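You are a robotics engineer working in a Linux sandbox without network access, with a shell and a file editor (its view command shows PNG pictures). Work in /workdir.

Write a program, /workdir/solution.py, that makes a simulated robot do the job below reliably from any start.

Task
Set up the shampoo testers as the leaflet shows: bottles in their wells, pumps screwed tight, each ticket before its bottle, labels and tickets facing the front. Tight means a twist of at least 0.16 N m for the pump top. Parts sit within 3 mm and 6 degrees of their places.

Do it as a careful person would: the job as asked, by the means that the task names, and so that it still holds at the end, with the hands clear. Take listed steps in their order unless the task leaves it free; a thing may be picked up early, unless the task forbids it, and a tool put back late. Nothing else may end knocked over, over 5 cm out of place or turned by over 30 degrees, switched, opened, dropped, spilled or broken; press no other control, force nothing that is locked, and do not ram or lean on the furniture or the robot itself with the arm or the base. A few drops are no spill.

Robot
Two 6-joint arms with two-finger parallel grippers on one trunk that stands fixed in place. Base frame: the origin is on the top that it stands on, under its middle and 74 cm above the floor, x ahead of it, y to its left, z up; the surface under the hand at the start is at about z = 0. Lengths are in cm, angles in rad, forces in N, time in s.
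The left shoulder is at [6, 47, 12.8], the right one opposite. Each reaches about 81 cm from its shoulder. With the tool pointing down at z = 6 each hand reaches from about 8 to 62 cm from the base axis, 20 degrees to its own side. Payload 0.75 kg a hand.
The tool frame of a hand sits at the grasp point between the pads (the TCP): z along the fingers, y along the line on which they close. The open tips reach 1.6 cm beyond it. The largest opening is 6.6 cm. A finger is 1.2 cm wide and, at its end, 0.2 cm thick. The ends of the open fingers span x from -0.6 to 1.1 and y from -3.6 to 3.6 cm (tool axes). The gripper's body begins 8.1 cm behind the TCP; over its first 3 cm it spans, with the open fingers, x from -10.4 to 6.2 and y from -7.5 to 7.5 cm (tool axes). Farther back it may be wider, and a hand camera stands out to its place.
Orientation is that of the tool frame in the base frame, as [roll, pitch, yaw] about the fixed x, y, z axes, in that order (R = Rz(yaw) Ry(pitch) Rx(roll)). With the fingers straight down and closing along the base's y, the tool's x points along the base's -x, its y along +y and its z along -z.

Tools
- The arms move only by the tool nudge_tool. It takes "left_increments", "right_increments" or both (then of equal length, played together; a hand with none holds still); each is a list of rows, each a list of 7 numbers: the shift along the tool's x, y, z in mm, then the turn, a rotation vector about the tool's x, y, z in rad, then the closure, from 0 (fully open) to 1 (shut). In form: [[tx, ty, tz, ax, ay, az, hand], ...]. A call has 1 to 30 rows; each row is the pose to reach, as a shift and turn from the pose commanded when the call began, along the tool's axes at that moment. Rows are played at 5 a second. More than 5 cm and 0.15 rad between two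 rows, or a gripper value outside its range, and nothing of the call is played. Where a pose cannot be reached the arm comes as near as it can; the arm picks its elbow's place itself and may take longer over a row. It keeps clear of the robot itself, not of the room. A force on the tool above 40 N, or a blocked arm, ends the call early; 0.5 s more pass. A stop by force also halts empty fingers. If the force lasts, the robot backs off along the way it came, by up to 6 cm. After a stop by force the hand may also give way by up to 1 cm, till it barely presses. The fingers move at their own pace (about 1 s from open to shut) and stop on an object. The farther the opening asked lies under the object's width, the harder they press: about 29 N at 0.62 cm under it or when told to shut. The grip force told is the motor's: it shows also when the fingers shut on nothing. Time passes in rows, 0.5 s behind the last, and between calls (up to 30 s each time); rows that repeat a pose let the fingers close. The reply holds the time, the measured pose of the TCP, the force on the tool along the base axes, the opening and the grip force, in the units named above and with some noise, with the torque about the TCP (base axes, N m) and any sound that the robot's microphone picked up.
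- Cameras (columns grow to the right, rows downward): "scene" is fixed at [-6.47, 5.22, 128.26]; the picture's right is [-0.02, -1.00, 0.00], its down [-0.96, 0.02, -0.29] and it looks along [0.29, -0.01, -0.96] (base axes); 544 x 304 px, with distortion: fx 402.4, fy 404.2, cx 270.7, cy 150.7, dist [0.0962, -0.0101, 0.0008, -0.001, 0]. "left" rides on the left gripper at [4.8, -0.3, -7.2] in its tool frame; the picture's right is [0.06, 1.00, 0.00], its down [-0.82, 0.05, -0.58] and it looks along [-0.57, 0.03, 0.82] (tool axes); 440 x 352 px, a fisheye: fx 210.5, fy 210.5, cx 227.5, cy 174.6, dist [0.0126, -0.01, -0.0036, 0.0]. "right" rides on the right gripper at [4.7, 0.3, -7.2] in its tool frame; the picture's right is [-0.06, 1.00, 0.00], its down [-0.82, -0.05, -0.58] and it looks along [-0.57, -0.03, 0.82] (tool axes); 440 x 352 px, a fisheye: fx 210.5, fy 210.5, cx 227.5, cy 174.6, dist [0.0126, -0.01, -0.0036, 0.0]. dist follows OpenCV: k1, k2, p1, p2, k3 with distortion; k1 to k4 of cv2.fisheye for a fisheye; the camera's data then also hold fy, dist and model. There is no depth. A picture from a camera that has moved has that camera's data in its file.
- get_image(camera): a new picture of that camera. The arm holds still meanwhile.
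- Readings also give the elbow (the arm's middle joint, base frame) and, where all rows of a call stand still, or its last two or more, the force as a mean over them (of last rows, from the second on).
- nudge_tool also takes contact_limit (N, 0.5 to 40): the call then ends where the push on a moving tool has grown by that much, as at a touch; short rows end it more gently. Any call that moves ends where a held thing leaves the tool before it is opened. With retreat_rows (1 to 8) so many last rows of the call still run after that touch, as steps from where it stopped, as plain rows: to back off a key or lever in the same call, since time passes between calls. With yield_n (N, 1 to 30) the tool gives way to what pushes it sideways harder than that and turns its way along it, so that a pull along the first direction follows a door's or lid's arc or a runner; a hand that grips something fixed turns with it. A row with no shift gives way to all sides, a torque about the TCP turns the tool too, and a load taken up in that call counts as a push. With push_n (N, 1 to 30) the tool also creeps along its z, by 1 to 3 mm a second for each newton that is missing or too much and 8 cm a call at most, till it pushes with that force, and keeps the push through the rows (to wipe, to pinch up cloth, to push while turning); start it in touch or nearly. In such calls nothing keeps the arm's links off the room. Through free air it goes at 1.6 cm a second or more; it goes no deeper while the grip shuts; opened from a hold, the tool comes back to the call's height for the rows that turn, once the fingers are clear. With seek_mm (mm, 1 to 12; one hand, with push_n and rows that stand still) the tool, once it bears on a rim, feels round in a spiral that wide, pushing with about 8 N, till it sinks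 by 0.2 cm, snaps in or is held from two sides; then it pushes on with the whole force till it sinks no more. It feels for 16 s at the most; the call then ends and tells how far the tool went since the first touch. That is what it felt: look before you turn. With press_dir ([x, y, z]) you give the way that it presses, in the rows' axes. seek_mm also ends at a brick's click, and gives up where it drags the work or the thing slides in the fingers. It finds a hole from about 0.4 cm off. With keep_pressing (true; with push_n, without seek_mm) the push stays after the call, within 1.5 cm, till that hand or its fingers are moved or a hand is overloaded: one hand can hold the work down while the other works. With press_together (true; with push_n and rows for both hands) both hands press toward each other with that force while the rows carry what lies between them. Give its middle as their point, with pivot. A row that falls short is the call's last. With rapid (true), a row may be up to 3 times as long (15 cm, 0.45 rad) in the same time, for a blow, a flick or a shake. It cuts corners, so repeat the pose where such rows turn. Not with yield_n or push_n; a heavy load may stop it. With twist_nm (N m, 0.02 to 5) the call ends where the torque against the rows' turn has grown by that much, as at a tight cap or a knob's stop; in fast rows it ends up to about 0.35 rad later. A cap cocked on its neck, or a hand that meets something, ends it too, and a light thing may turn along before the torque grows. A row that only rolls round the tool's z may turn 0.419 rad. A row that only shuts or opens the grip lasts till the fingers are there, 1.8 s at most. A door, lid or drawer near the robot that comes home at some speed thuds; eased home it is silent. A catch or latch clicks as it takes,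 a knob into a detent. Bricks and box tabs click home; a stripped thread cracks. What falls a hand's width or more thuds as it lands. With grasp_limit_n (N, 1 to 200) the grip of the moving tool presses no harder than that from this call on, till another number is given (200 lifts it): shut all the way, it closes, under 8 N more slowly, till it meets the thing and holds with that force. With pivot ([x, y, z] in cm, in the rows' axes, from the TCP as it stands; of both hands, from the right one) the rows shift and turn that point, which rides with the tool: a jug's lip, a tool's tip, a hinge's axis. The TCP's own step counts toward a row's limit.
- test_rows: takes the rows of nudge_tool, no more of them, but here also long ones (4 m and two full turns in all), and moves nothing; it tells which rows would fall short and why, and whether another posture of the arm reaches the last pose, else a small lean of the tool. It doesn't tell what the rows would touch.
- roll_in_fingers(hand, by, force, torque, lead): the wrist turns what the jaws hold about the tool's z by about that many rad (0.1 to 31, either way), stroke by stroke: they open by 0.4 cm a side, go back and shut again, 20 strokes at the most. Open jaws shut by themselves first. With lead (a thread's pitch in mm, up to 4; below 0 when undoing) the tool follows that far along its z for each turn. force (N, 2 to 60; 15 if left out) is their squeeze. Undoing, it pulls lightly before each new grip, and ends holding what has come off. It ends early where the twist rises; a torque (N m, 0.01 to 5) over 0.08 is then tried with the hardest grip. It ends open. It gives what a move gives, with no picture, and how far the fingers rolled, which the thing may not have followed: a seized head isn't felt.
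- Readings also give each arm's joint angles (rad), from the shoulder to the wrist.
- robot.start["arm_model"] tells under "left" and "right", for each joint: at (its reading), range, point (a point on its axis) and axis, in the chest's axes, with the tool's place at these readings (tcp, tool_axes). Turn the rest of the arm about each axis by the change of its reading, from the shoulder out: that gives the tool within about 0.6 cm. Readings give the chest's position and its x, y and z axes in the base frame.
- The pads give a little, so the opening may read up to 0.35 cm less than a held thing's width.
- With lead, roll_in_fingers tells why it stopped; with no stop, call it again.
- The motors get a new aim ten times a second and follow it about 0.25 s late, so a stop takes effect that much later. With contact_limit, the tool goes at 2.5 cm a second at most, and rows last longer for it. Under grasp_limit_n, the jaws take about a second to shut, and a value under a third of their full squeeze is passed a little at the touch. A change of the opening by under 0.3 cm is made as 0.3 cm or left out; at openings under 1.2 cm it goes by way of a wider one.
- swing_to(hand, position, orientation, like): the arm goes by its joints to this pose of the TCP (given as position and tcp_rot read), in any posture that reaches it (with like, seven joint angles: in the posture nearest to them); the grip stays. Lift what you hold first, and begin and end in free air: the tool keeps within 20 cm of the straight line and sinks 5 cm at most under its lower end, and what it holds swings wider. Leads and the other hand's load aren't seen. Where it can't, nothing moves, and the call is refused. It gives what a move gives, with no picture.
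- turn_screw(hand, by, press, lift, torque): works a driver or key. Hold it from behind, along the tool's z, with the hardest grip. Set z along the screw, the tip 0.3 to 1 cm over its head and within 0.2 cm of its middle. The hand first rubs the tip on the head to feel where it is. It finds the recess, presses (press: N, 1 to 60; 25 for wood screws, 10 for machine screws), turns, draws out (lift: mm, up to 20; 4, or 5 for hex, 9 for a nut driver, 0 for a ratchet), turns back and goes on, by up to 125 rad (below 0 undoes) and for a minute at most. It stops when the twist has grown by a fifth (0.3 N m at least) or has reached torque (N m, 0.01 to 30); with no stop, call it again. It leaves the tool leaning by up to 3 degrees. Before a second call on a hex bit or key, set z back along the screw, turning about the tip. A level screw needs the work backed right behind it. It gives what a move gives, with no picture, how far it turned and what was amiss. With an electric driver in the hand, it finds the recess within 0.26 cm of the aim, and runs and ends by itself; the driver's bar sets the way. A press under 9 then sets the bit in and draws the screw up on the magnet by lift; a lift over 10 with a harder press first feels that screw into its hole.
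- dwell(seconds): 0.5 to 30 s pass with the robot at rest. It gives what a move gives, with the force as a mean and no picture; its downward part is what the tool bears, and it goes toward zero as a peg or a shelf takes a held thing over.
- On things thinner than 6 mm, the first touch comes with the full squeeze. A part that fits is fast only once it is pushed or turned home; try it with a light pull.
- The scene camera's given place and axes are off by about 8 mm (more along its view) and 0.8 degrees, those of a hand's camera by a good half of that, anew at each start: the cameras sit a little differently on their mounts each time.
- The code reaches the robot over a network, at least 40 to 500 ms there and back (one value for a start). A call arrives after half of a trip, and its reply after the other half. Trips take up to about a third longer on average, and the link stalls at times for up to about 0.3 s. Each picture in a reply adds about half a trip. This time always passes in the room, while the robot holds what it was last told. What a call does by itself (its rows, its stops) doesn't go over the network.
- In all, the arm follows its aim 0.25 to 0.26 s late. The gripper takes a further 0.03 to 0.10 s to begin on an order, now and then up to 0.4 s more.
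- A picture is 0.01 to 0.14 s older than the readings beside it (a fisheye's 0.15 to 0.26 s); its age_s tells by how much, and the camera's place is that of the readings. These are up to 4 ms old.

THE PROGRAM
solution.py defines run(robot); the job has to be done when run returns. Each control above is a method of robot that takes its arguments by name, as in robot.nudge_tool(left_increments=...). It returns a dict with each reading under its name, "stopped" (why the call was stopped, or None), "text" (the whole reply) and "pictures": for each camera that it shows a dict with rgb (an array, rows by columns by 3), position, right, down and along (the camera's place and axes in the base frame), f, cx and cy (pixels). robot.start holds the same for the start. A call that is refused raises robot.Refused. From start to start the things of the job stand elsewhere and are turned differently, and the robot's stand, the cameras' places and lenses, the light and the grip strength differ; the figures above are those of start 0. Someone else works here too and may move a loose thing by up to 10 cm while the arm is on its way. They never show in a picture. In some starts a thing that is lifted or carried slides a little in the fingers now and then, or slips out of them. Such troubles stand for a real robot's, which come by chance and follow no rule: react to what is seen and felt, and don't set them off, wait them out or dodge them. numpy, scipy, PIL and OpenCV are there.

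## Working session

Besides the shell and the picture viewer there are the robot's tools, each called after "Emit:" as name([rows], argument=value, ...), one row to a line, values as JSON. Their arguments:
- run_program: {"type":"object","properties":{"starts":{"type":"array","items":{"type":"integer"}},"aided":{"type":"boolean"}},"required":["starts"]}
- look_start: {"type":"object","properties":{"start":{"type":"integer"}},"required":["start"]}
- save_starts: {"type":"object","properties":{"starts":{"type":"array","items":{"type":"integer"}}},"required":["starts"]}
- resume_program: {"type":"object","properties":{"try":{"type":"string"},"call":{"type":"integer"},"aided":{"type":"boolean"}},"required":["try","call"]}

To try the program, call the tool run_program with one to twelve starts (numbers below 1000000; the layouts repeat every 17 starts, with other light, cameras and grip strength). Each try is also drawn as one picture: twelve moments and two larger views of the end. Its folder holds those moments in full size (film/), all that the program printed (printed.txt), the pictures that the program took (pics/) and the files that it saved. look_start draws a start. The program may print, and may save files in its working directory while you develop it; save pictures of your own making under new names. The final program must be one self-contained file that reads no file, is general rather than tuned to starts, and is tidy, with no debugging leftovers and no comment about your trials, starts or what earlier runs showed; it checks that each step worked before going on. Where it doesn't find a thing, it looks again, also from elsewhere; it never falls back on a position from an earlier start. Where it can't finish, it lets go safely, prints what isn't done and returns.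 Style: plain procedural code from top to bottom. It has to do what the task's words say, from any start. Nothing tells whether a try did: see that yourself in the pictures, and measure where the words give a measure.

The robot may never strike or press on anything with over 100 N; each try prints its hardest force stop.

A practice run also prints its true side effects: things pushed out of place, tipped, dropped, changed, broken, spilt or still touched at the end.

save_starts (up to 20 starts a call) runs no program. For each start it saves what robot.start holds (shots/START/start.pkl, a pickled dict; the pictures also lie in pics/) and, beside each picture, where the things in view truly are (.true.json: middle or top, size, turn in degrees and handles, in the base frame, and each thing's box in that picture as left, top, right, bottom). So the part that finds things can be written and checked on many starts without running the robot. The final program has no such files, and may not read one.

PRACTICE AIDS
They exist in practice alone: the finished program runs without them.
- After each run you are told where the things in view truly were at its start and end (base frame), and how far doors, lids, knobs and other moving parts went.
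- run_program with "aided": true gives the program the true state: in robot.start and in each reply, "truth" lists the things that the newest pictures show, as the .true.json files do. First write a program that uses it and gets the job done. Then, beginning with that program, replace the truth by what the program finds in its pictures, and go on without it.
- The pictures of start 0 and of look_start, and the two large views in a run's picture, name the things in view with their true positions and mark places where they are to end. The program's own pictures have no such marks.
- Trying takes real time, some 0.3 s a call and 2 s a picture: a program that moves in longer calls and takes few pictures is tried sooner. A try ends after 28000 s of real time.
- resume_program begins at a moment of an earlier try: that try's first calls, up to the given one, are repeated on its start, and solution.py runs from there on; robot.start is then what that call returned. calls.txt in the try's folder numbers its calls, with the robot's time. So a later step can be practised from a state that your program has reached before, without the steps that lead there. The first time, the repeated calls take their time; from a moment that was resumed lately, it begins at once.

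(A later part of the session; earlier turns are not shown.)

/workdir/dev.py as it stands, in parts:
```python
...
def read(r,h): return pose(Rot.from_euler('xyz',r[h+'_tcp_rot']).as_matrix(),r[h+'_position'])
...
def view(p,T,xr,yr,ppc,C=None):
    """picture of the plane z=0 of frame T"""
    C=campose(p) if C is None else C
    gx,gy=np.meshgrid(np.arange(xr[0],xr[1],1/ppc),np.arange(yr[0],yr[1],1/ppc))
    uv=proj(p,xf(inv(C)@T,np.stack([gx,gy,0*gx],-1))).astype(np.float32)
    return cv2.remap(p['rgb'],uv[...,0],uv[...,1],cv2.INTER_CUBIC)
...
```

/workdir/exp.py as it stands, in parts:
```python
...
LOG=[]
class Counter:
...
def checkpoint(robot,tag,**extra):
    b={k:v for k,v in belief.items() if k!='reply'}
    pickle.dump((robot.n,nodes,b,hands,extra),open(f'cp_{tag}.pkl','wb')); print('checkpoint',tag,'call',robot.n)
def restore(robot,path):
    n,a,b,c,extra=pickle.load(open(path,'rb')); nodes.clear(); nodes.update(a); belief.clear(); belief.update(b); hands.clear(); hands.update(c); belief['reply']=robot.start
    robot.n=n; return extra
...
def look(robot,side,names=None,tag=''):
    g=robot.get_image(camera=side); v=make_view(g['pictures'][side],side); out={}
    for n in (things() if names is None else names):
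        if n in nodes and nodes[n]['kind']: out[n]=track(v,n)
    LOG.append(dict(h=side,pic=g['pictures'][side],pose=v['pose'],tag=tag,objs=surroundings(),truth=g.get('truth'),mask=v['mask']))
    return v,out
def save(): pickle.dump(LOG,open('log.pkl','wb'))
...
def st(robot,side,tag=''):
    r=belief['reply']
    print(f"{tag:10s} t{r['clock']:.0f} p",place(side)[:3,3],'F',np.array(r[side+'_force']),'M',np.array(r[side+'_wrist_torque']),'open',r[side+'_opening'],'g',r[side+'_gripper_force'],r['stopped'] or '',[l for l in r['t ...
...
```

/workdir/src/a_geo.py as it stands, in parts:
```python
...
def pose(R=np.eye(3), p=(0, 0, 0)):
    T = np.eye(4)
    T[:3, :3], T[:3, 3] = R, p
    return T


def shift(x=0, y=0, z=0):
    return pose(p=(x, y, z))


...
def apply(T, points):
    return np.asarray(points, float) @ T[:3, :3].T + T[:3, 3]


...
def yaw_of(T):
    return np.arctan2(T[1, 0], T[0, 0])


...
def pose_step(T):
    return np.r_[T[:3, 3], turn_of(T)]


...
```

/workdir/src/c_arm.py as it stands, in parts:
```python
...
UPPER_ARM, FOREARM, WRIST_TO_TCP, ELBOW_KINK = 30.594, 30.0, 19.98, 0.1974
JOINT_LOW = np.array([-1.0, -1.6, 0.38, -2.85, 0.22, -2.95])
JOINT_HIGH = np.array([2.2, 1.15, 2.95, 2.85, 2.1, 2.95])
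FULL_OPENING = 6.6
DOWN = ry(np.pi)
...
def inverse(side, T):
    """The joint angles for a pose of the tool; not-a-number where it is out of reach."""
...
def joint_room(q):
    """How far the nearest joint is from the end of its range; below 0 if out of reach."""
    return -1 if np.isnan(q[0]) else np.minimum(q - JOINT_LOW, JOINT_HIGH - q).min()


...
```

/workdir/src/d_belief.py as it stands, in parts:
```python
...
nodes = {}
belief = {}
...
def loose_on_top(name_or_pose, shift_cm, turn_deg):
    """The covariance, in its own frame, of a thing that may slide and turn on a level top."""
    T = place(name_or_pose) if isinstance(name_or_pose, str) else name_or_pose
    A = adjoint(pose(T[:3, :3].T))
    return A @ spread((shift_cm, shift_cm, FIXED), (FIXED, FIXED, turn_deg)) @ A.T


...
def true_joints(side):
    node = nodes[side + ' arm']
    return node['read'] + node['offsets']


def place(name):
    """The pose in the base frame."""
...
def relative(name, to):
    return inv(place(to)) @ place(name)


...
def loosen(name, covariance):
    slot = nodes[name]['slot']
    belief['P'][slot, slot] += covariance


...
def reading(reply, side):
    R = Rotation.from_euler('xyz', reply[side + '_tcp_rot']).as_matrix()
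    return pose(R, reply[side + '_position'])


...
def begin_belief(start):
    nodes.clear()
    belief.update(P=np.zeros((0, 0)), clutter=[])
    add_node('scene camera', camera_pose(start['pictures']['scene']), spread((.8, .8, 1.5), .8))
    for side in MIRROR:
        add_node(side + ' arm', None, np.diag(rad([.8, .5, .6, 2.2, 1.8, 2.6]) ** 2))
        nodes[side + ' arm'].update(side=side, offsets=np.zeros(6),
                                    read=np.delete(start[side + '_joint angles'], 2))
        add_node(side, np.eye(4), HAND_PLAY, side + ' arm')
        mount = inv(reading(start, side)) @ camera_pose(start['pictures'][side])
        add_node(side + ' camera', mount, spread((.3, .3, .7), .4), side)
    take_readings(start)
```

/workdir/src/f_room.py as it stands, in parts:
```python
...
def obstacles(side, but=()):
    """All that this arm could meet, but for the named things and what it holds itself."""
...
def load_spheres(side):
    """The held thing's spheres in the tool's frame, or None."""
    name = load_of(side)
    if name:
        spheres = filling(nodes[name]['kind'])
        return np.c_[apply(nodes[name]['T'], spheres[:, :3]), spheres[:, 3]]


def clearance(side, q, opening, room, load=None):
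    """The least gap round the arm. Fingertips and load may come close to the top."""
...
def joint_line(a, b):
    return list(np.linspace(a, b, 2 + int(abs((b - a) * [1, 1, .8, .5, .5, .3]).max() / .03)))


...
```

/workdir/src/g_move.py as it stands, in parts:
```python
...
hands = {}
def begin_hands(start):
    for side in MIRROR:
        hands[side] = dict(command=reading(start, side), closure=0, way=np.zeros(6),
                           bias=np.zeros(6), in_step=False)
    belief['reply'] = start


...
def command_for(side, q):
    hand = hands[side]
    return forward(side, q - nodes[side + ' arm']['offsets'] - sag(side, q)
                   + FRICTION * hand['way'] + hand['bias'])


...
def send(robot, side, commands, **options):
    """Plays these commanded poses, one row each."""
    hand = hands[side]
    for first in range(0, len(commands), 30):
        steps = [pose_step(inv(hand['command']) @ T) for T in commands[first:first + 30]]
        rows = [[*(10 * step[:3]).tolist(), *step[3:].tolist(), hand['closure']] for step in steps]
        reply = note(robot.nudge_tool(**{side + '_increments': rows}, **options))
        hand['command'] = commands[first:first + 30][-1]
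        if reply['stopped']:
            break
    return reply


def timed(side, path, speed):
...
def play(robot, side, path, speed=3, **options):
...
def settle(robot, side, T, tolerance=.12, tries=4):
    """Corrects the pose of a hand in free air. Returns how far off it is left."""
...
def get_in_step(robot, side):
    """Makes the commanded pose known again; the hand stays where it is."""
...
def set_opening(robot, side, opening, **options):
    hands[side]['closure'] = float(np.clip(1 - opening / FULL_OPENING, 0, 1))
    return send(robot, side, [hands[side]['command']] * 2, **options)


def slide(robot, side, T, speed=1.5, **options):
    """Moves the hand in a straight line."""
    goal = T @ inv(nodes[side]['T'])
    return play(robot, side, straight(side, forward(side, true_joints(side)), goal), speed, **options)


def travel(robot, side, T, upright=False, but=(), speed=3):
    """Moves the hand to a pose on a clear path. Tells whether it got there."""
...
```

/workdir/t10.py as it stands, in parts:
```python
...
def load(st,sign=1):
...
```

View /workdir/tmp/a.png

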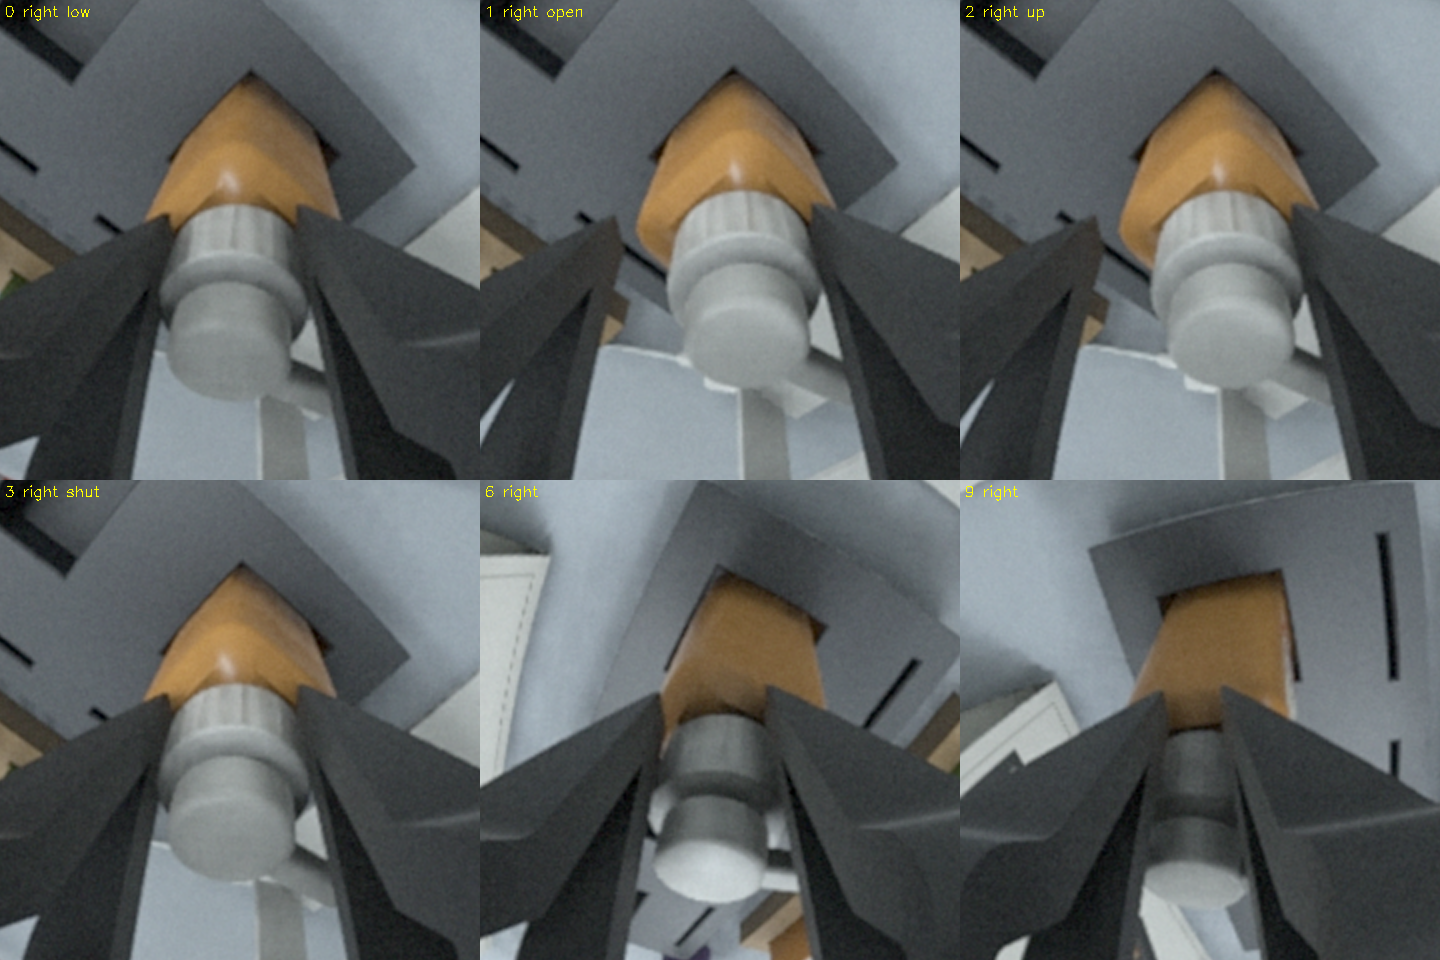

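```bash
cd /workdir
python - <<'E'
s=open('src/g_move.py').read()
s=s.replace('''        if reply['stopped']:
            break
    return reply
''','''        if reply['stopped']:
            hand.update(command=reading(reply, side), way=np.zeros(6))
            break
    return reply
''')
open('src/g_move.py','w').write(s)
s=open('src/c_arm.py').read()
s=s.replace("-2.85, 0.22, -2.95","-2.75, 0.22, -2.8").replace("2.85, 2.1, 2.95","2.75, 2.1, 2.8")
open('src/c_arm.py','w').write(s)
E
python - <<'E'
import pickle
s=pickle.load(open('/workdir/shots/0/start.pkl','rb'))
for j in s['arm_model']['right']['joints'] if 'joints' in s['arm_model']['right'] else s['arm_model']['right']: print(j)
E
cat > solution.py <<'E'
import sys; sys.path.insert(0,'/workdir')
from exp2 import *
def odd(r): return [l for l in r['text'].split('\n') if not l.startswith(('left','right','clock','chest'))] or ''
def run(robot):
    robot=Counter(robot); restore(robot,'/workdir/runs/014_start0/cp_turned.pkl'); LOG.clear()
    s='right'; name='pump 1'
    def show(): print([(t['centre'],t['yaw'],t['tilt']) for t in robot.truth if t['centre'][2]>5 and t['name'] in('pump top','almond tester') or t['name']=='tester stand'])
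    def tool(yaw,z): return pose(rz(yaw)@DOWN,apply(place('almond bottle'),[0,0,z]))
    yaw=yaw_of(place(s)@inv(pose(DOWN))); yaw0=yaw+np.pi; z=9.65
    for stroke in range(3):
        set_opening(robot,s,4.8); slide(robot,s,shift(z=3.4)@place(s)); 
        if stroke==2: yaw0+=np.pi
        a=true_joints(s); b=inverse(s,tool(yaw0,z+5)); play(robot,s,joint_line(a,b),4)
        loosen('almond bottle',loose_on_top('almond bottle',.1,3)); look(robot,s,['almond bottle','stand'],'up'); print(pose_step(relative('almond bottle','stand')))
        slide(robot,s,tool(yaw0,z+2)); print(settle(robot,s,tool(yaw0,z+2),.1)); set_opening(robot,s,0,grasp_limit_n=25); st(robot,s); look(robot,s,[],'shut'); show()
        if stroke<2:
            q=inverse(s,tool(yaw0,z+1.8)); e=inverse(s,tool(yaw0+np.pi,z+1.65)); e[5]=q[5]+np.pi
            r=play(robot,s,joint_line(q,e),4,twist_nm=.15); st(robot,s,'stroke'); z-=.15
    checkpoint(robot,'clean')
    C=hands[s]['command']@shift(z=.15); r=send(robot,s,[C@pose(rz(.125*j)) for j in range(1,7)]); done=.75; q0=true_joints(s)[5]-done
    for k in range(32):
        done+=.06; r=send(robot,s,[C@pose(rz(done))]*4)
        print(f"{done:.2f} lag {done+q0-true_joints(s)[5]:.3f} z {place(s)[2,3]:.2f} M {r[s+'_wrist_torque'][2]} F {r[s+'_mean force']} {r[s+'_opening']}",odd(r))
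        if k%4==3: look(robot,s,[],''); show()
        if r['stopped']: break
    save()
E
```

```text
at
range
point
axis
slides
tcp
tool_axes
```

Emit:
resume_program(try="014_start0", call=112, aided=true)

```text
start 0: the program crashed; ended at 275 s after 35 calls; force stops 0; side effects: ts pump1 is still touched; picture: runs/018_start0/film.png
truly, at the start (base frame, cm): tester stand middle [40.1, -0.7, 1.7], turned -93.0 degrees; wild fig tester middle [33.3, 19.0, 5.3], turned -68.0 degrees; wild fig ticket middle [28.6, 0.0, 3.1], turned -93.0 degrees; olive leaf tester middle [46.2, 30.6, 5.3], turned -146.0 degrees; olive leaf ticket middle [28.2, -7.5, 3.1], turned -93.0 degrees; almond tester middle [23.0, 23.1, 5.3], turned 61.0 degrees; almond ticket middle [29.1, 7.4, 3.1], turned -93.0 degrees; pump top middle [23.0, 3.6, 1.3], turned -50.0 degrees; pump top middle [22.6, -19.7, 1.3], turned -175.0 degrees; pump top middle [29.2, -15.6, 0.8], turned 51.0 degrees; ticket rest middle [28.6, 0.0, 1.1], turned -93.0 degrees; pump holder middle [39.7, -24.2, 4.9], turned -93.0 degrees; leaflet middle [61.2, 10.6, 13.3], turned -92.0 degrees; lane divider middle [36.5, 42.0, 5.9], turned 0.0 degrees; divider rest middle [36.5, 42.0, 1.5], turned 0.0 degrees
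truly, at the end (base frame, cm): tester stand middle [40.1, -0.7, 1.7], turned -93.0 degrees; wild fig tester middle [33.3, 19.0, 5.3], turned -68.0 degrees; wild fig ticket middle [28.6, 0.0, 3.1], turned -93.0 degrees; olive leaf tester middle [46.2, 30.6, 5.3], turned -146.0 degrees; olive leaf ticket middle [28.2, -7.5, 3.1], turned -93.0 degrees; almond tester middle [41.4, -10.3, 6.1], turned -99.0 degrees; almond ticket middle [29.1, 7.4, 3.1], turned -93.0 degrees; pump top middle [23.0, 3.6, 1.3], turned -50.0 degrees; pump top middle [40.9, -10.8, 7.8], turned -41.0 degrees; pump top middle [29.2, -15.6, 0.8], turned 51.0 degrees; pump holder middle [39.7, -24.2, 4.9], turned -93.0 degrees; ticket rest middle [28.6, 0.0, 1.1], turned -93.0 degrees; new bud box middle [28.0, 53.2, 3.8], turned 86.0 degrees; lane divider middle [36.5, 42.0, 5.9], turned 0.0 degrees; leaflet middle [61.2, 10.6, 13.3], turned -92.0 degrees; new bud box middle [36.8, 53.2, 3.8], turned -93.0 degrees
[ 9.53  1.75  0.91 -0.   -0.   -0.06]
0.10787409483230433
           t230 p [ 41.36 -10.28  12.55] F [-5.7 -6.5 -0.3] M [0.07 0.06 0.08] open 3.01 g 22.7  []
[([40.1, -0.7, 1.7], -93.0, 0), ([41.4, -10.3, 6.1], -97.0, 0), ([41.1, -10.9, 8.1], -24.0, 0)]
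stroke     t237 p [ 41.53 -10.37  12.47] F [-1.2 -1.5  2.3] M [0.05 0.01 0.08] open 3.01 g 22.7  []
[ 9.57  1.73  0.93 -0.   -0.01 -0.07]
0.14128438383957775
           t254 p [ 41.24 -10.52  12.3 ] F [-1.2 -0.6  0. ] M [ 0.12 -0.06 -0.04] open 2.99 g 22.6  []
[([40.1, -0.7, 1.7], -93.0, 0), ([41.3, -10.4, 6.1], -96.0, 0), ([41.6, -9.7, 7.9], 155.0, 0)]
stroke     t263 p [ 41.32 -10.51  12.2 ] F [4.3 4.4 0.6] M [-0.01 -0.05  0.07] open 2.99 g 23.1  []
[ 9.52  1.78  0.93 -0.   -0.   -0.09]
0.0907909693240881
           t273 p [ 41.35 -10.4   12.32] F [ 1.6 -0.6  0. ] M [ 0.05 -0.01  0.04] open 3.01 g 22.8  []
[([40.1, -0.7, 1.7], -93.0, 0), ([41.4, -10.3, 6.1], -99.0, 0), ([41.1, -11.0, 7.8], -25.0, 0)]
checkpoint clean call 145
Traceback (most recent call last):
  File "solution.py", line 23, in run
    print(f"{done:.2f} lag {done+q0-true_joints(s)[5]:.3f} z {place(s)[2,3]:.2f} M {r[s+'_wrist_torque'][2]} F {r[s+'_mean force']} {r[s+'_opening']}",odd(r))
                                                                                                                ~^^^^^^^^^^^^^^^^^
KeyError: 'right_mean force'
```

```bash
cd /workdir && head -n 34 runs/018_start0/printed.txt | cut -c1-200
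```

```text
[ 9.53  1.75  0.91 -0.   -0.   -0.06]
0.10787409483230433
           t230 p [ 41.36 -10.28  12.55] F [-5.7 -6.5 -0.3] M [0.07 0.06 0.08] open 3.01 g 22.7  []
[([40.1, -0.7, 1.7], -93.0, 0), ([41.4, -10.3, 6.1], -97.0, 0), ([41.1, -10.9, 8.1], -24.0, 0)]
stroke     t237 p [ 41.53 -10.37  12.47] F [-1.2 -1.5  2.3] M [0.05 0.01 0.08] open 3.01 g 22.7  []
[ 9.57  1.73  0.93 -0.   -0.01 -0.07]
0.14128438383957775
           t254 p [ 41.24 -10.52  12.3 ] F [-1.2 -0.6  0. ] M [ 0.12 -0.06 -0.04] open 2.99 g 22.6  []
[([40.1, -0.7, 1.7], -93.0, 0), ([41.3, -10.4, 6.1], -96.0, 0), ([41.6, -9.7, 7.9], 155.0, 0)]
stroke     t263 p [ 41.32 -10.51  12.2 ] F [4.3 4.4 0.6] M [-0.01 -0.05  0.07] open 2.99 g 23.1  []
[ 9.52  1.78  0.93 -0.   -0.   -0.09]
0.0907909693240881
           t273 p [ 41.35 -10.4   12.32] F [ 1.6 -0.6  0. ] M [ 0.05 -0.01  0.04] open 3.01 g 22.8  []
[([40.1, -0.7, 1.7], -93.0, 0), ([41.4, -10.3, 6.1], -99.0, 0), ([41.1, -11.0, 7.8], -25.0, 0)]
checkpoint clean call 145
Traceback (most recent call last):
  File "solution.py", line 23, in run
    print(f"{done:.2f} lag {done+q0-true_joints(s)[5]:.3f} z {place(s)[2,3]:.2f} M {r[s+'_wrist_torque'][2]} F {r[s+'_mean force']} {r[s+'_opening']}",odd(r))
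                                                                                                                ~^^^^^^^^^^^^^^^^^
KeyError: 'right_mean force'
```

```bash
cd /workdir && tail -n 4 runs/018_start0/calls.txt | cut -c1-400; cat > solution.py <<'E'
import sys; sys.path.insert(0,'/workdir')
from exp2 import *
def odd(r): return [l for l in r['text'].split('\n') if not l.startswith(('left','right','clock','chest'))] or ''
def run(robot):
    robot=Counter(robot); restore(robot,'/workdir/runs/018_start0/cp_clean.pkl'); LOG.clear()
    s='right'; name='pump 1'; print(robot.start.get('arm_model',{}).get('right',{}).get('range'), true_joints(s), nodes[s+' arm']['read'])
    def show(): print([(t['centre'],t['yaw'],t['tilt']) for t in robot.truth if t['centre'][2]>5 and t['name'] in('pump top','almond tester') or t['name']=='tester stand'])
    C=hands[s]['command']@shift(z=.15); r=send(robot,s,[C@pose(rz(.125*j)) for j in range(1,7)]); done=.75; q0=true_joints(s)[5]-done; print(true_joints(s),odd(r))
    for k in range(32):
        done+=.06; r=send(robot,s,[C@pose(rz(done))]*4)
        print(f"{done:.2f} lag {done+q0-true_joints(s)[5]:.3f} z {place(s)[2,3]:.2f} M {r[s+'_wrist_torque'][2]} F {r.get(s+'_mean force')} {r[s+'_opening']}",odd(r))
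        if k%4==3: look(robot,s,[],''); show()
        if r['stopped']: break
    save()
E
python -c "
import pickle
s=pickle.load(open('/workdir/shots/0/start.pkl','rb'))
print(s['arm_model']['right']['range'],s['arm_model']['left']['range'])"
```

```text
144 272.8 s nudge_tool
145 272.9 s get_image
146 274.2 s nudge_tool
147 275.1 s nudge_tool
[[-3.05433, 3.05433], [-1.81514, 1.22173], [0.0, 0.0], [0.03491, 3.10669], [-3.05433, 3.05433], [-1.8326, 2.19911], [-3.05433, 3.05433]] [[-3.05433, 3.05433], [-1.81514, 1.22173], [0.0, 0.0], [0.03491, 3.10669], [-3.05433, 3.05433], [-1.8326, 2.19911], [-3.05433, 3.05433]]
```

Emit:
resume_program(try="018_start0", call=145, aided=true)

```text
start 0: the program ran to its end; ended at 303 s after 41 calls; force stops 0; side effects: ts pump1 is still touched; picture: runs/019_start0/film.png
truly, at the start (base frame, cm): tester stand middle [40.1, -0.7, 1.7], turned -93.0 degrees; wild fig tester middle [33.3, 19.0, 5.3], turned -68.0 degrees; wild fig ticket middle [28.6, 0.0, 3.1], turned -93.0 degrees; olive leaf tester middle [46.2, 30.6, 5.3], turned -146.0 degrees; olive leaf ticket middle [28.2, -7.5, 3.1], turned -93.0 degrees; almond tester middle [23.0, 23.1, 5.3], turned 61.0 degrees; almond ticket middle [29.1, 7.4, 3.1], turned -93.0 degrees; pump top middle [23.0, 3.6, 1.3], turned -50.0 degrees; pump top middle [22.6, -19.7, 1.3], turned -175.0 degrees; pump top middle [29.2, -15.6, 0.8], turned 51.0 degrees; ticket rest middle [28.6, 0.0, 1.1], turned -93.0 degrees; pump holder middle [39.7, -24.2, 4.9], turned -93.0 degrees; leaflet middle [61.2, 10.6, 13.3], turned -92.0 degrees; lane divider middle [36.5, 42.0, 5.9], turned 0.0 degrees; divider rest middle [36.5, 42.0, 1.5], turned 0.0 degrees
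truly, at the end (base frame, cm): tester stand middle [40.1, -0.7, 1.7], turned -93.0 degrees; wild fig tester middle [33.3, 19.0, 5.3], turned -68.0 degrees; wild fig ticket middle [28.6, 0.0, 3.1], turned -93.0 degrees; olive leaf tester middle [46.2, 30.6, 5.3], turned -146.0 degrees; olive leaf ticket middle [28.2, -7.5, 3.1], turned -93.0 degrees; almond tester middle [41.7, -10.6, 6.3], turned -94.0 degrees; almond ticket middle [29.1, 7.4, 3.1], turned -93.0 degrees; pump top middle [23.0, 3.6, 1.3], turned -50.0 degrees; pump top middle [41.4, -11.2, 8.0], turned -46.0 degrees; pump top middle [29.2, -15.6, 0.8], turned 51.0 degrees; pump holder middle [39.7, -24.2, 4.9], turned -93.0 degrees; ticket rest middle [28.6, 0.0, 1.1], turned -93.0 degrees; new bud box middle [28.0, 53.2, 3.8], turned 86.0 degrees; lane divider middle [36.5, 42.0, 5.9], turned 0.0 degrees; leaflet middle [61.2, 10.6, 13.3], turned -92.0 degrees; new bud box middle [36.8, 53.2, 3.8], turned -93.0 degrees
[[-3.05433, 3.05433], [-1.81514, 1.22173], [0.0, 0.0], [0.03491, 3.10669], [-3.05433, 3.05433], [-1.8326, 2.19911], [-3.05433, 3.05433]] [ 0.8   0.56  1.11 -0.    1.48  2.75] [ 0.81  0.56  1.11 -0.    1.46  2.78]
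[ 0.8   0.56  1.11 -0.    1.47  3.03] 
0.81 lag 0.058 z 12.37 M 0.1 F None 2.99 
0.87 lag 0.119 z 12.38 M 0.06 F None 2.99 
0.93 lag 0.177 z 12.37 M 0.1 F None 2.99 
0.99 lag 0.237 z 12.38 M 0.11 F None 2.99 
[([40.1, -0.7, 1.7], -93.0, 0), ([41.4, -10.3, 6.2], -98.0, 1), ([41.0, -10.8, 7.9], -42.0, 2)]
1.05 lag 0.298 z 12.39 M 0.07 F None 2.99 
1.11 lag 0.356 z 12.40 M 0.12 F None 2.99 
1.17 lag 0.417 z 12.41 M 0.06 F None 2.99 
1.23 lag 0.475 z 12.42 M 0.1 F None 2.99 
[([40.1, -0.7, 1.7], -93.0, 0), ([41.5, -10.3, 6.2], -98.0, 2), ([41.0, -10.8, 7.9], -42.0, 2)]
1.29 lag 0.535 z 12.45 M 0.09 F None 2.99 
1.35 lag 0.595 z 12.45 M 0.08 F None 2.99 
1.41 lag 0.656 z 12.46 M 0.09 F None 2.99 
1.47 lag 0.715 z 12.46 M 0.08 F None 2.99 
[([40.1, -0.7, 1.7], -93.0, 0), ([41.5, -10.3, 6.2], -97.0, 3), ([41.1, -10.9, 7.9], -43.0, 3)]
1.53 lag 0.776 z 12.47 M 0.05 F None 2.99 
1.59 lag 0.835 z 12.46 M 0.02 F None 2.99 
1.65 lag 0.896 z 12.46 M 0.03 F None 2.99 
1.71 lag 0.956 z 12.48 M -0.01 F None 2.99 
[([40.1, -0.7, 1.7], -93.0, 0), ([41.6, -10.4, 6.3], -97.0, 3), ([41.2, -11.0, 8.0], -43.0, 3)]
1.77 lag 1.015 z 12.48 M 0.01 F None 2.99 
1.83 lag 1.076 z 12.47 M 0.03 F None 2.99 
1.89 lag 1.137 z 12.48 M -0.01 F None 2.99 
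1.95 lag 1.196 z 12.49 M 0.1 F None 2.99 
[([40.1, -0.7, 1.7], -93.0, 0), ([41.6, -10.5, 6.3], -96.0, 4), ([41.2, -11.0, 8.0], -44.0, 4)]
2.01 lag 1.254 z 12.50 M 0.06 F None 2.99 
2.07 lag 1.315 z 12.49 M 0.03 F None 2.99 
2.13 lag 1.375 z 12.49 M 0.04 F None 2.99 
2.19 lag 1.435 z 12.49 M 0.04 F None 2.99 
[([40.1, -0.7, 1.7], -93.0, 0), ([41.6, -10.5, 6.3], -96.0, 5), ([41.2, -11.1, 8.0], -44.0, 5)]
2.25 lag 1.495 z 12.47 M 0.05 F None 2.99 
2.31 lag 1.556 z 12.48 M 0.05 F None 2.99 
2.37 lag 1.615 z 12.42 M 0.04 F None 2.99 
2.43 lag 1.675 z 12.42 M 0.05 F None 2.99 
[([40.1, -0.7, 1.7], -93.0, 0), ([41.7, -10.6, 6.3], -95.0, 5), ([41.3, -11.2, 8.0], -45.0, 5)]
2.49 lag 1.737 z 12.43 M 0.0 F None 2.99 
2.55 lag 1.795 z 12.42 M 0.01 F None 2.99 
2.61 lag 1.855 z 12.42 M 0.0 F None 2.99 
2.67 lag 1.916 z 12.46 M 0.02 F None 2.99 
[([40.1, -0.7, 1.7], -93.0, 0), ([41.7, -10.6, 6.3], -94.0, 6), ([41.4, -11.2, 8.0], -46.0, 6)]
```

```bash
cd /workdir && cat > solution.py <<'E'
import sys; sys.path.insert(0,'/workdir')
from exp2 import *
def odd(r): return [l for l in r['text'].split('\n') if not l.startswith(('left','right','clock','chest'))] or ''
def run(robot):
    robot=Counter(robot); restore(robot,'/workdir/runs/018_start0/cp_clean.pkl'); LOG.clear()
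    s='right'; name='pump 1'
    def show(): print([(t['centre'],t['yaw'],t['tilt']) for t in robot.truth if t['centre'][2]>5 and t['name'] in('pump top','almond tester') or t['name']=='tester stand'])
    def tool(yaw,z): return pose(rz(yaw)@DOWN,apply(place('almond bottle'),[0,0,z]))
    yaw0=yaw_of(place(s)@inv(pose(DOWN)))+np.pi; z=9.35
    set_opening(robot,s,4.8); slide(robot,s,shift(z=3.4)@place(s)); 
    a=true_joints(s); b=inverse(s,tool(yaw0,z+5)); play(robot,s,joint_line(a,b),4)
    slide(robot,s,tool(yaw0,z+2)); print(settle(robot,s,tool(yaw0,z+2),.1)); set_opening(robot,s,0,grasp_limit_n=25); checkpoint(robot,'clean')
    C=hands[s]['command']@shift(z=.15); r=send(robot,s,[C@pose(rz(.125*j)) for j in range(1,6)]); done=.625; q0=true_joints(s)[5]-done; print(true_joints(s),odd(r))
    for k in range(32):
        done+=.06; r=send(robot,s,[C@pose(rz(done))]*4)
        print(f"{done:.2f} lag {done+q0-true_joints(s)[5]:.3f} z {place(s)[2,3]:.2f} M {r[s+'_wrist_torque'][2]} {r[s+'_opening']}",odd(r))
        if k%4==3: look(robot,s,[],''); show()
        if r['stopped']: break
    save()
E
```

```text
(no output)
```

Emit:
resume_program(try="018_start0", call=145, aided=true)

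```text
start 0: the program ran to its end; ended at 340 s after 50 calls; force stops 0; side effects: ts pump1 is still touched; picture: runs/020_start0/film.png
truly, at the start (base frame, cm): tester stand middle [40.1, -0.7, 1.7], turned -93.0 degrees; wild fig tester middle [33.3, 19.0, 5.3], turned -68.0 degrees; wild fig ticket middle [28.6, 0.0, 3.1], turned -93.0 degrees; olive leaf tester middle [46.2, 30.6, 5.3], turned -146.0 degrees; olive leaf ticket middle [28.2, -7.5, 3.1], turned -93.0 degrees; almond tester middle [23.0, 23.1, 5.3], turned 61.0 degrees; almond ticket middle [29.1, 7.4, 3.1], turned -93.0 degrees; pump top middle [23.0, 3.6, 1.3], turned -50.0 degrees; pump top middle [22.6, -19.7, 1.3], turned -175.0 degrees; pump top middle [29.2, -15.6, 0.8], turned 51.0 degrees; ticket rest middle [28.6, 0.0, 1.1], turned -93.0 degrees; pump holder middle [39.7, -24.2, 4.9], turned -93.0 degrees; leaflet middle [61.2, 10.6, 13.3], turned -92.0 degrees; lane divider middle [36.5, 42.0, 5.9], turned 0.0 degrees; divider rest middle [36.5, 42.0, 1.5], turned 0.0 degrees
truly, at the end (base frame, cm): tester stand middle [40.1, -0.7, 1.7], turned -93.0 degrees; wild fig tester middle [33.3, 19.0, 5.3], turned -68.0 degrees; wild fig ticket middle [28.6, 0.0, 3.1], turned -93.0 degrees; olive leaf tester middle [46.2, 30.6, 5.3], turned -146.0 degrees; olive leaf ticket middle [28.2, -7.5, 3.1], turned -93.0 degrees; almond tester middle [41.3, -10.3, 6.1], turned -99.0 degrees; almond ticket middle [29.1, 7.4, 3.1], turned -93.0 degrees; pump top middle [23.0, 3.6, 1.3], turned -50.0 degrees; pump top middle [41.2, -9.6, 7.6], turned -171.0 degrees; pump top middle [29.2, -15.6, 0.8], turned 51.0 degrees; pump holder middle [39.7, -24.2, 4.9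], turned -93.0 degrees; ticket rest middle [28.6, 0.0, 1.1], turned -93.0 degrees; new bud box middle [28.0, 53.2, 3.8], turned 86.0 degrees; lane divider middle [36.5, 42.0, 5.9], turned 0.0 degrees; leaflet middle [61.2, 10.6, 13.3], turned -92.0 degrees; new bud box middle [36.8, 53.2, 3.8], turned -93.0 degrees
0.1608487569145543
checkpoint clean call 154
[ 0.8   0.56  1.11 -0.01  1.48  0.24] 
0.69 lag 0.001 z 12.17 M 0.07 3.01 
0.75 lag 0.002 z 12.16 M 0.12 3.01 
0.81 lag 0.001 z 12.16 M 0.09 3.01 
0.87 lag 0.001 z 12.15 M 0.09 3.01 
[([40.1, -0.7, 1.7], -93.0, 0), ([41.4, -10.3, 6.1], -99.0, 0), ([40.7, -10.5, 7.7], -74.0, 0)]
0.93 lag 0.002 z 12.15 M 0.03 3.01 
0.99 lag 0.002 z 12.15 M 0.08 3.01 
1.05 lag 0.001 z 12.15 M 0.08 3.01 
1.11 lag 0.002 z 12.14 M 0.12 3.01 
[([40.1, -0.7, 1.7], -93.0, 0), ([41.4, -10.3, 6.1], -99.0, 0), ([40.6, -10.3, 7.7], -88.0, 0)]
1.17 lag 0.007 z 12.14 M 0.07 3.01 
1.23 lag 0.008 z 12.13 M 0.1 3.01 
1.29 lag 0.002 z 12.13 M 0.08 3.01 
1.35 lag -0.003 z 12.12 M 0.06 3.01 
[([40.1, -0.7, 1.7], -93.0, 0), ([41.4, -10.3, 6.1], -99.0, 0), ([40.6, -10.2, 7.7], -102.0, 0)]
1.41 lag 0.001 z 12.12 M 0.03 3.01 
1.47 lag -0.002 z 12.12 M 0.05 3.01 
1.53 lag -0.003 z 12.11 M 0.04 3.01 
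1.59 lag 0.003 z 12.11 M 0.05 3.01 
[([40.1, -0.7, 1.7], -93.0, 0), ([41.3, -10.3, 6.1], -99.0, 0), ([40.7, -10.0, 7.7], -116.0, 0)]
1.65 lag -0.004 z 12.11 M 0.07 3.01 
1.71 lag -0.001 z 12.10 M 0.07 3.01 
1.77 lag -0.004 z 12.10 M 0.06 3.01 
1.83 lag 0.006 z 12.10 M 0.06 3.01 
[([40.1, -0.7, 1.7], -93.0, 0), ([41.3, -10.3, 6.1], -99.0, 0), ([40.8, -9.9, 7.7], -129.0, 0)]
1.89 lag 0.003 z 12.10 M 0.1 3.01 
1.95 lag 0.002 z 12.10 M 0.09 3.01 
2.01 lag 0.003 z 12.10 M 0.1 3.01 
2.07 lag 0.002 z 12.10 M 0.07 3.01 
[([40.1, -0.7, 1.7], -93.0, 0), ([41.3, -10.3, 6.1], -100.0, 0), ([40.9, -9.7, 7.7], -143.0, 0)]
2.13 lag 0.006 z 12.09 M 0.09 3.01 
2.19 lag 0.001 z 12.09 M 0.08 3.01 
2.25 lag 0.003 z 12.09 M 0.07 3.01 
2.31 lag 0.004 z 12.09 M 0.07 3.01 
[([40.1, -0.7, 1.7], -93.0, 0), ([41.3, -10.3, 6.1], -100.0, 0), ([41.1, -9.7, 7.7], -157.0, 0)]
2.37 lag -0.002 z 12.08 M 0.1 3.01 
2.43 lag 0.002 z 12.08 M 0.09 3.01 
2.49 lag 0.004 z 12.08 M 0.07 3.01 
2.55 lag -0.001 z 12.07 M 0.08 3.01 
[([40.1, -0.7, 1.7], -93.0, 0), ([41.3, -10.3, 6.1], -99.0, 0), ([41.2, -9.6, 7.6], -171.0, 0)]
```

```bash
cd /workdir && cat > solution.py <<'E'
import sys; sys.path.insert(0,'/workdir')
from exp2 import *
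def odd(r): return [l for l in r['text'].split('\n') if not l.startswith(('left','right','clock','chest'))] or ''
def run(robot):
    robot=Counter(robot); restore(robot,'/workdir/runs/020_start0/cp_clean.pkl'); LOG.clear()
    s='right'; name='pump 1'
    def show(): print([(t['centre'],t['yaw'],t['tilt'],t['foot_top_z']) for t in robot.truth if t['centre'][2]>5 and t['name'] in('pump top','almond tester') or t['name']=='tester stand'])
    def tool(yaw,z): return pose(rz(yaw)@DOWN,apply(place('almond bottle'),[0,0,z]))
    yaw0=yaw_of(place(s)@inv(pose(DOWN))); z=11.35
    for stroke in range(5):
        checkpoint(robot,f's{stroke}')
        q=inverse(s,tool(yaw0,z-.1)); e=inverse(s,tool(yaw0+np.pi,z-.25)); e[5]=q[5]+np.pi
        r=play(robot,s,joint_line(q,e),4,twist_nm=.15); st(robot,s,'stroke'); print(true_joints(s)[5]-q[5],odd(r)); look(robot,s,[],''); show()
        if r['stopped']: break
        set_opening(robot,s,4.8); slide(robot,s,shift(z=3.4)@place(s)); 
        a=true_joints(s); b=inverse(s,tool(yaw0,z+3.4)); play(robot,s,joint_line(a,b),4)
        slide(robot,s,tool(yaw0,z)); print(settle(robot,s,tool(yaw0,z),.1)); set_opening(robot,s,0,grasp_limit_n=25)
    checkpoint(robot,'stop')
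    C=command_for(s,true_joints(s))@shift(z=.1); done=-.06; q0=true_joints(s)[5]
    for k in range(24):
        done+=.05; r=send(robot,s,[C@pose(rz(done))]*4)
        print(f"{done:.2f} lag {done+q0-true_joints(s)[5]:.3f} z {place(s)[2,3]:.2f} M {r[s+'_wrist_torque'][2]} {r[s+'_opening']}",odd(r))
        if k%4==3: look(robot,s,[],''); show()
        if r['stopped'] or true_joints(s)[5]>2.8: break
    save()
E
```

```text
(no output)
```

Emit:
resume_program(try="020_start0", call=154, aided=true)

```text
start 0: the program ran to its end; ended at 351 s after 42 calls; force stops 0; side effects: ts pump1 is still touched; picture: runs/021_start0/film.png
truly, at the start (base frame, cm): tester stand middle [40.1, -0.7, 1.7], turned -93.0 degrees; wild fig tester middle [33.3, 19.0, 5.3], turned -68.0 degrees; wild fig ticket middle [28.6, 0.0, 3.1], turned -93.0 degrees; olive leaf tester middle [46.2, 30.6, 5.3], turned -146.0 degrees; olive leaf ticket middle [28.2, -7.5, 3.1], turned -93.0 degrees; almond tester middle [23.0, 23.1, 5.3], turned 61.0 degrees; almond ticket middle [29.1, 7.4, 3.1], turned -93.0 degrees; pump top middle [23.0, 3.6, 1.3], turned -50.0 degrees; pump top middle [22.6, -19.7, 1.3], turned -175.0 degrees; pump top middle [29.2, -15.6, 0.8], turned 51.0 degrees; ticket rest middle [28.6, 0.0, 1.1], turned -93.0 degrees; pump holder middle [39.7, -24.2, 4.9], turned -93.0 degrees; leaflet middle [61.2, 10.6, 13.3], turned -92.0 degrees; lane divider middle [36.5, 42.0, 5.9], turned 0.0 degrees; divider rest middle [36.5, 42.0, 1.5], turned 0.0 degrees
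truly, at the end (base frame, cm): tester stand middle [40.1, -0.7, 1.7], turned -93.0 degrees; wild fig tester middle [33.3, 19.0, 5.3], turned -68.0 degrees; wild fig ticket middle [28.6, 0.0, 3.1], turned -93.0 degrees; olive leaf tester middle [46.2, 30.6, 5.3], turned -146.0 degrees; olive leaf ticket middle [28.2, -7.5, 3.1], turned -93.0 degrees; almond tester middle [41.4, -10.3, 6.4], turned -100.0 degrees; almond ticket middle [29.1, 7.4, 3.1], turned -93.0 degrees; pump top middle [23.0, 3.6, 1.3], turned -50.0 degrees; pump top middle [41.8, -9.8, 7.9], turned 141.0 degrees; pump top middle [29.2, -15.6, 0.8], turned 51.0 degrees; pump holder middle [39.7, -24.2, 4.9], turned -93.0 degrees; ticket rest middle [28.6, 0.0, 1.1], turned -93.0 degrees; new bud box middle [28.0, 53.2, 3.8], turned 86.0 degrees; lane divider middle [36.5, 42.0, 5.9], turned 0.0 degrees; leaflet middle [61.2, 10.6, 13.3], turned -92.0 degrees; new bud box middle [36.8, 53.2, 3.8], turned -93.0 degrees
checkpoint s0 call 154
stroke     t297 p [ 41.24 -10.41  12.04] F [-0.2 -0.8  4.1] M [0.13 0.13 0.25] open 2.99 g 23.3  []
3.1392492247794843 
[([40.1, -0.7, 1.7], -93.0, 0, [0.0, 3.4]), ([41.3, -10.3, 6.1], -100.0, 0, [0.8, 11.3]), ([41.6, -9.7, 7.6], 155.0, 0, [1.9, 13.4])]
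0.05090983892254138
checkpoint s1 call 164
stroke     t315 p [ 41.32 -10.42  12.37] F [-2.5 -2.2  0.2] M [ 0.09 -0.06 -0.02] open 3.01 g 22.7 stopped in row 3 (right hand): the torque grew by the amount asked; the commanded pose is now the measured one []
0.05937547760943529 ['stopped in row 3 (right hand): the torque grew by the amount asked; the commanded pose is now the measured one']
[([40.1, -0.7, 1.7], -93.0, 0, [0.0, 3.4]), ([41.3, -10.4, 6.1], -96.0, 0, [0.8, 11.4]), ([41.6, -9.7, 7.7], 153.0, 0, [1.9, 13.4])]
checkpoint stop call 166
-0.01 lag 0.001 z 12.48 M -0.03 3.01 
0.04 lag 0.012 z 12.53 M 0.08 3.01 
0.09 lag 0.015 z 12.57 M 0.34 3.01 
0.14 lag 0.020 z 12.58 M 0.3 3.01 
[([40.1, -0.7, 1.7], -93.0, 0, [0.0, 3.4]), ([41.4, -10.3, 6.3], -100.0, 0, [1.0, 11.5]), ([41.7, -9.7, 7.8], 148.0, 0, [2.1, 13.6])]
0.19 lag 0.020 z 12.60 M 0.29 3.01 
0.24 lag 0.017 z 12.60 M 0.27 3.01 
0.29 lag 0.014 z 12.61 M 0.25 2.99 
0.34 lag 0.016 z 12.61 M 0.27 2.99 
[([40.1, -0.7, 1.7], -93.0, 0, [0.0, 3.4]), ([41.3, -10.3, 6.3], -100.0, 0, [1.0, 11.5]), ([41.7, -9.7, 7.8], 148.0, 0, [2.1, 13.6])]
0.39 lag 0.019 z 12.61 M 0.35 2.99 
0.44 lag 0.028 z 12.61 M 0.38 2.99 
0.49 lag 0.020 z 12.62 M 0.33 2.99 
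0.54 lag 0.031 z 12.63 M 0.46 2.97 
[([40.1, -0.7, 1.7], -93.0, 0, [0.0, 3.4]), ([41.3, -10.3, 6.3], -100.0, 0, [1.1, 11.6]), ([41.8, -9.8, 7.9], 141.0, 0, [2.1, 13.6])]
0.59 lag 0.025 z 12.64 M 0.39 2.99 
0.64 lag 0.023 z 12.70 M 0.3 2.99 
0.69 lag 0.028 z 12.71 M 0.34 3.01 
0.74 lag 0.026 z 12.72 M 0.37 3.01 
[([40.1, -0.7, 1.7], -93.0, 0, [0.0, 3.4]), ([41.3, -10.3, 6.3], -100.0, 0, [1.1, 11.6]), ([41.8, -9.8, 7.9], 141.0, 0, [2.1, 13.6])]
0.79 lag 0.030 z 12.70 M 0.35 3.01 
0.84 lag 0.021 z 12.72 M 0.32 3.01 
0.89 lag 0.017 z 12.72 M 0.24 3.01 
0.94 lag 0.019 z 12.75 M 0.19 2.99 
[([40.1, -0.7, 1.7], -93.0, 0, [0.0, 3.4]), ([41.3, -10.3, 6.4], -100.0, 0, [1.1, 11.6]), ([41.8, -9.8, 7.9], 141.0, 0, [2.1, 13.7])]
0.99 lag 0.024 z 12.77 M 0.35 2.99 
1.04 lag 0.032 z 12.78 M 0.58 2.99 
1.09 lag 0.042 z 12.79 M 0.82 3.02 
1.14 lag 0.048 z 12.82 M 0.83 3.08 
[([40.1, -0.7, 1.7], -93.0, 0, [0.0, 3.4]), ([41.4, -10.3, 6.4], -100.0, 0, [1.1, 11.6]), ([41.8, -9.8, 7.9], 141.0, 0, [2.2, 13.7])]
```

```bash
cd /workdir && head -n 22 runs/021_start0/printed.txt | cut -c1-250
```

```text
checkpoint s0 call 154
stroke     t297 p [ 41.24 -10.41  12.04] F [-0.2 -0.8  4.1] M [0.13 0.13 0.25] open 2.99 g 23.3  []
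3.1392492247794843 
[([40.1, -0.7, 1.7], -93.0, 0, [0.0, 3.4]), ([41.3, -10.3, 6.1], -100.0, 0, [0.8, 11.3]), ([41.6, -9.7, 7.6], 155.0, 0, [1.9, 13.4])]
0.05090983892254138
checkpoint s1 call 164
stroke     t315 p [ 41.32 -10.42  12.37] F [-2.5 -2.2  0.2] M [ 0.09 -0.06 -0.02] open 3.01 g 22.7 stopped in row 3 (right hand): the torque grew by the amount asked; the commanded pose is now the measured one []
0.05937547760943529 ['stopped in row 3 (right hand): the torque grew by the amount asked; the commanded pose is now the measured one']
[([40.1, -0.7, 1.7], -93.0, 0, [0.0, 3.4]), ([41.3, -10.4, 6.1], -96.0, 0, [0.8, 11.4]), ([41.6, -9.7, 7.7], 153.0, 0, [1.9, 13.4])]
checkpoint stop call 166
-0.01 lag 0.001 z 12.48 M -0.03 3.01 
0.04 lag 0.012 z 12.53 M 0.08 3.01 
0.09 lag 0.015 z 12.57 M 0.34 3.01 
0.14 lag 0.020 z 12.58 M 0.3 3.01 
[([40.1, -0.7, 1.7], -93.0, 0, [0.0, 3.4]), ([41.4, -10.3, 6.3], -100.0, 0, [1.0, 11.5]), ([41.7, -9.7, 7.8], 148.0, 0, [2.1, 13.6])]
0.19 lag 0.020 z 12.60 M 0.29 3.01 
0.24 lag 0.017 z 12.60 M 0.27 3.01 
0.29 lag 0.014 z 12.61 M 0.25 2.99 
0.34 lag 0.016 z 12.61 M 0.27 2.99 
[([40.1, -0.7, 1.7], -93.0, 0, [0.0, 3.4]), ([41.3, -10.3, 6.3], -100.0, 0, [1.0, 11.5]), ([41.7, -9.7, 7.8], 148.0, 0, [2.1, 13.6])]
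0.39 lag 0.019 z 12.61 M 0.35 2.99 
0.44 lag 0.028 z 12.61 M 0.38 2.99 
```

```bash
cd /workdir
cat > src/i_look.py <<'E'


# ---------------------------------------------------------------- looking

def viewpoints(side, target, distance, count=500, steepest=0, flattest=40):
    """Free poses of the hand from which its camera has the target in clear view."""
    random, found = belief['random'], []
    room, load, mount = obstacles(side), load_spheres(side), nodes[side + ' camera']['T'][:3, 3]
    for _ in range(count):
        slant = rad(np.sqrt(random.uniform(steepest ** 2, flattest ** 2)))
        R = (rz(random.uniform(-np.pi, np.pi)) @ ry(np.pi - slant)
             @ rz(random.uniform(-np.pi, np.pi)) @ ry(rad(14)))
        T = pose(R, target - R @ (mount + distance * np.array([-.24, 0, .97])))
        q = inverse(side, T)
        if (joint_room(q) > .1 and abs(q[3]) < 1.4
                and clearance(side, q, FULL_OPENING, room, load) > 2.5):
            found.append(T)
    return found
E
sed -i "s/belief.update(P=np.zeros((0, 0)), clutter=\[\])/belief.update(P=np.zeros((0, 0)), clutter=[], random=np.random.default_rng(0))/" src/d_belief.py
cat > solution.py <<'E'
import sys; sys.path.insert(0,'/workdir')
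from exp2 import *
SURVEY={'right':[(14,-26,-2.2),(16,-4,-.6),(36,4,1.2),(50,-4,2.4),(50,-27,.4),(32,-20,-1.4)],
        'left':[(18,38,-2.2),(16,12,-.6),(34,6,1.2),(50,16,2.4),(46,36,.4),(33,24,-1.4)]}
def run(robot):
    robot=Counter(robot); begin_belief(robot.start); begin_hands(robot.start); L=[]
    belief['clutter']=[(shift(30,0,0),np.array([90.,120,14]),0),(shift(80,0,0),np.array([28.,120,28]),0)]
    def snap(c):
        g=robot.get_image(camera=c); L.append(dict(h=c,pic=g['pictures'][c],r={k:v for k,v in belief['reply'].items() if k not in('pictures','text','truth')},truth=g['truth']))
    for side in MIRROR: get_in_step(robot,side); assert travel(robot,side,PARKED[side],speed=4)
    snap('scene')
    for side in MIRROR:
        for x,y,roll in SURVEY[side]:
            P=viewpoints(side,np.array([x,y,0.]),34,400)
            T=min(P,key=lambda T:abs(inverse(side,T)[5]-roll)+.5*abs(inverse(side,T)[3]))
            if travel(robot,side,T,speed=4): snap(side)
            else: print('no path',side,x,y)
        travel(robot,side,PARKED[side],speed=4)
    pickle.dump((robot.start,L),open('survey.pkl','wb'))
E
```

```text
(no output)
```

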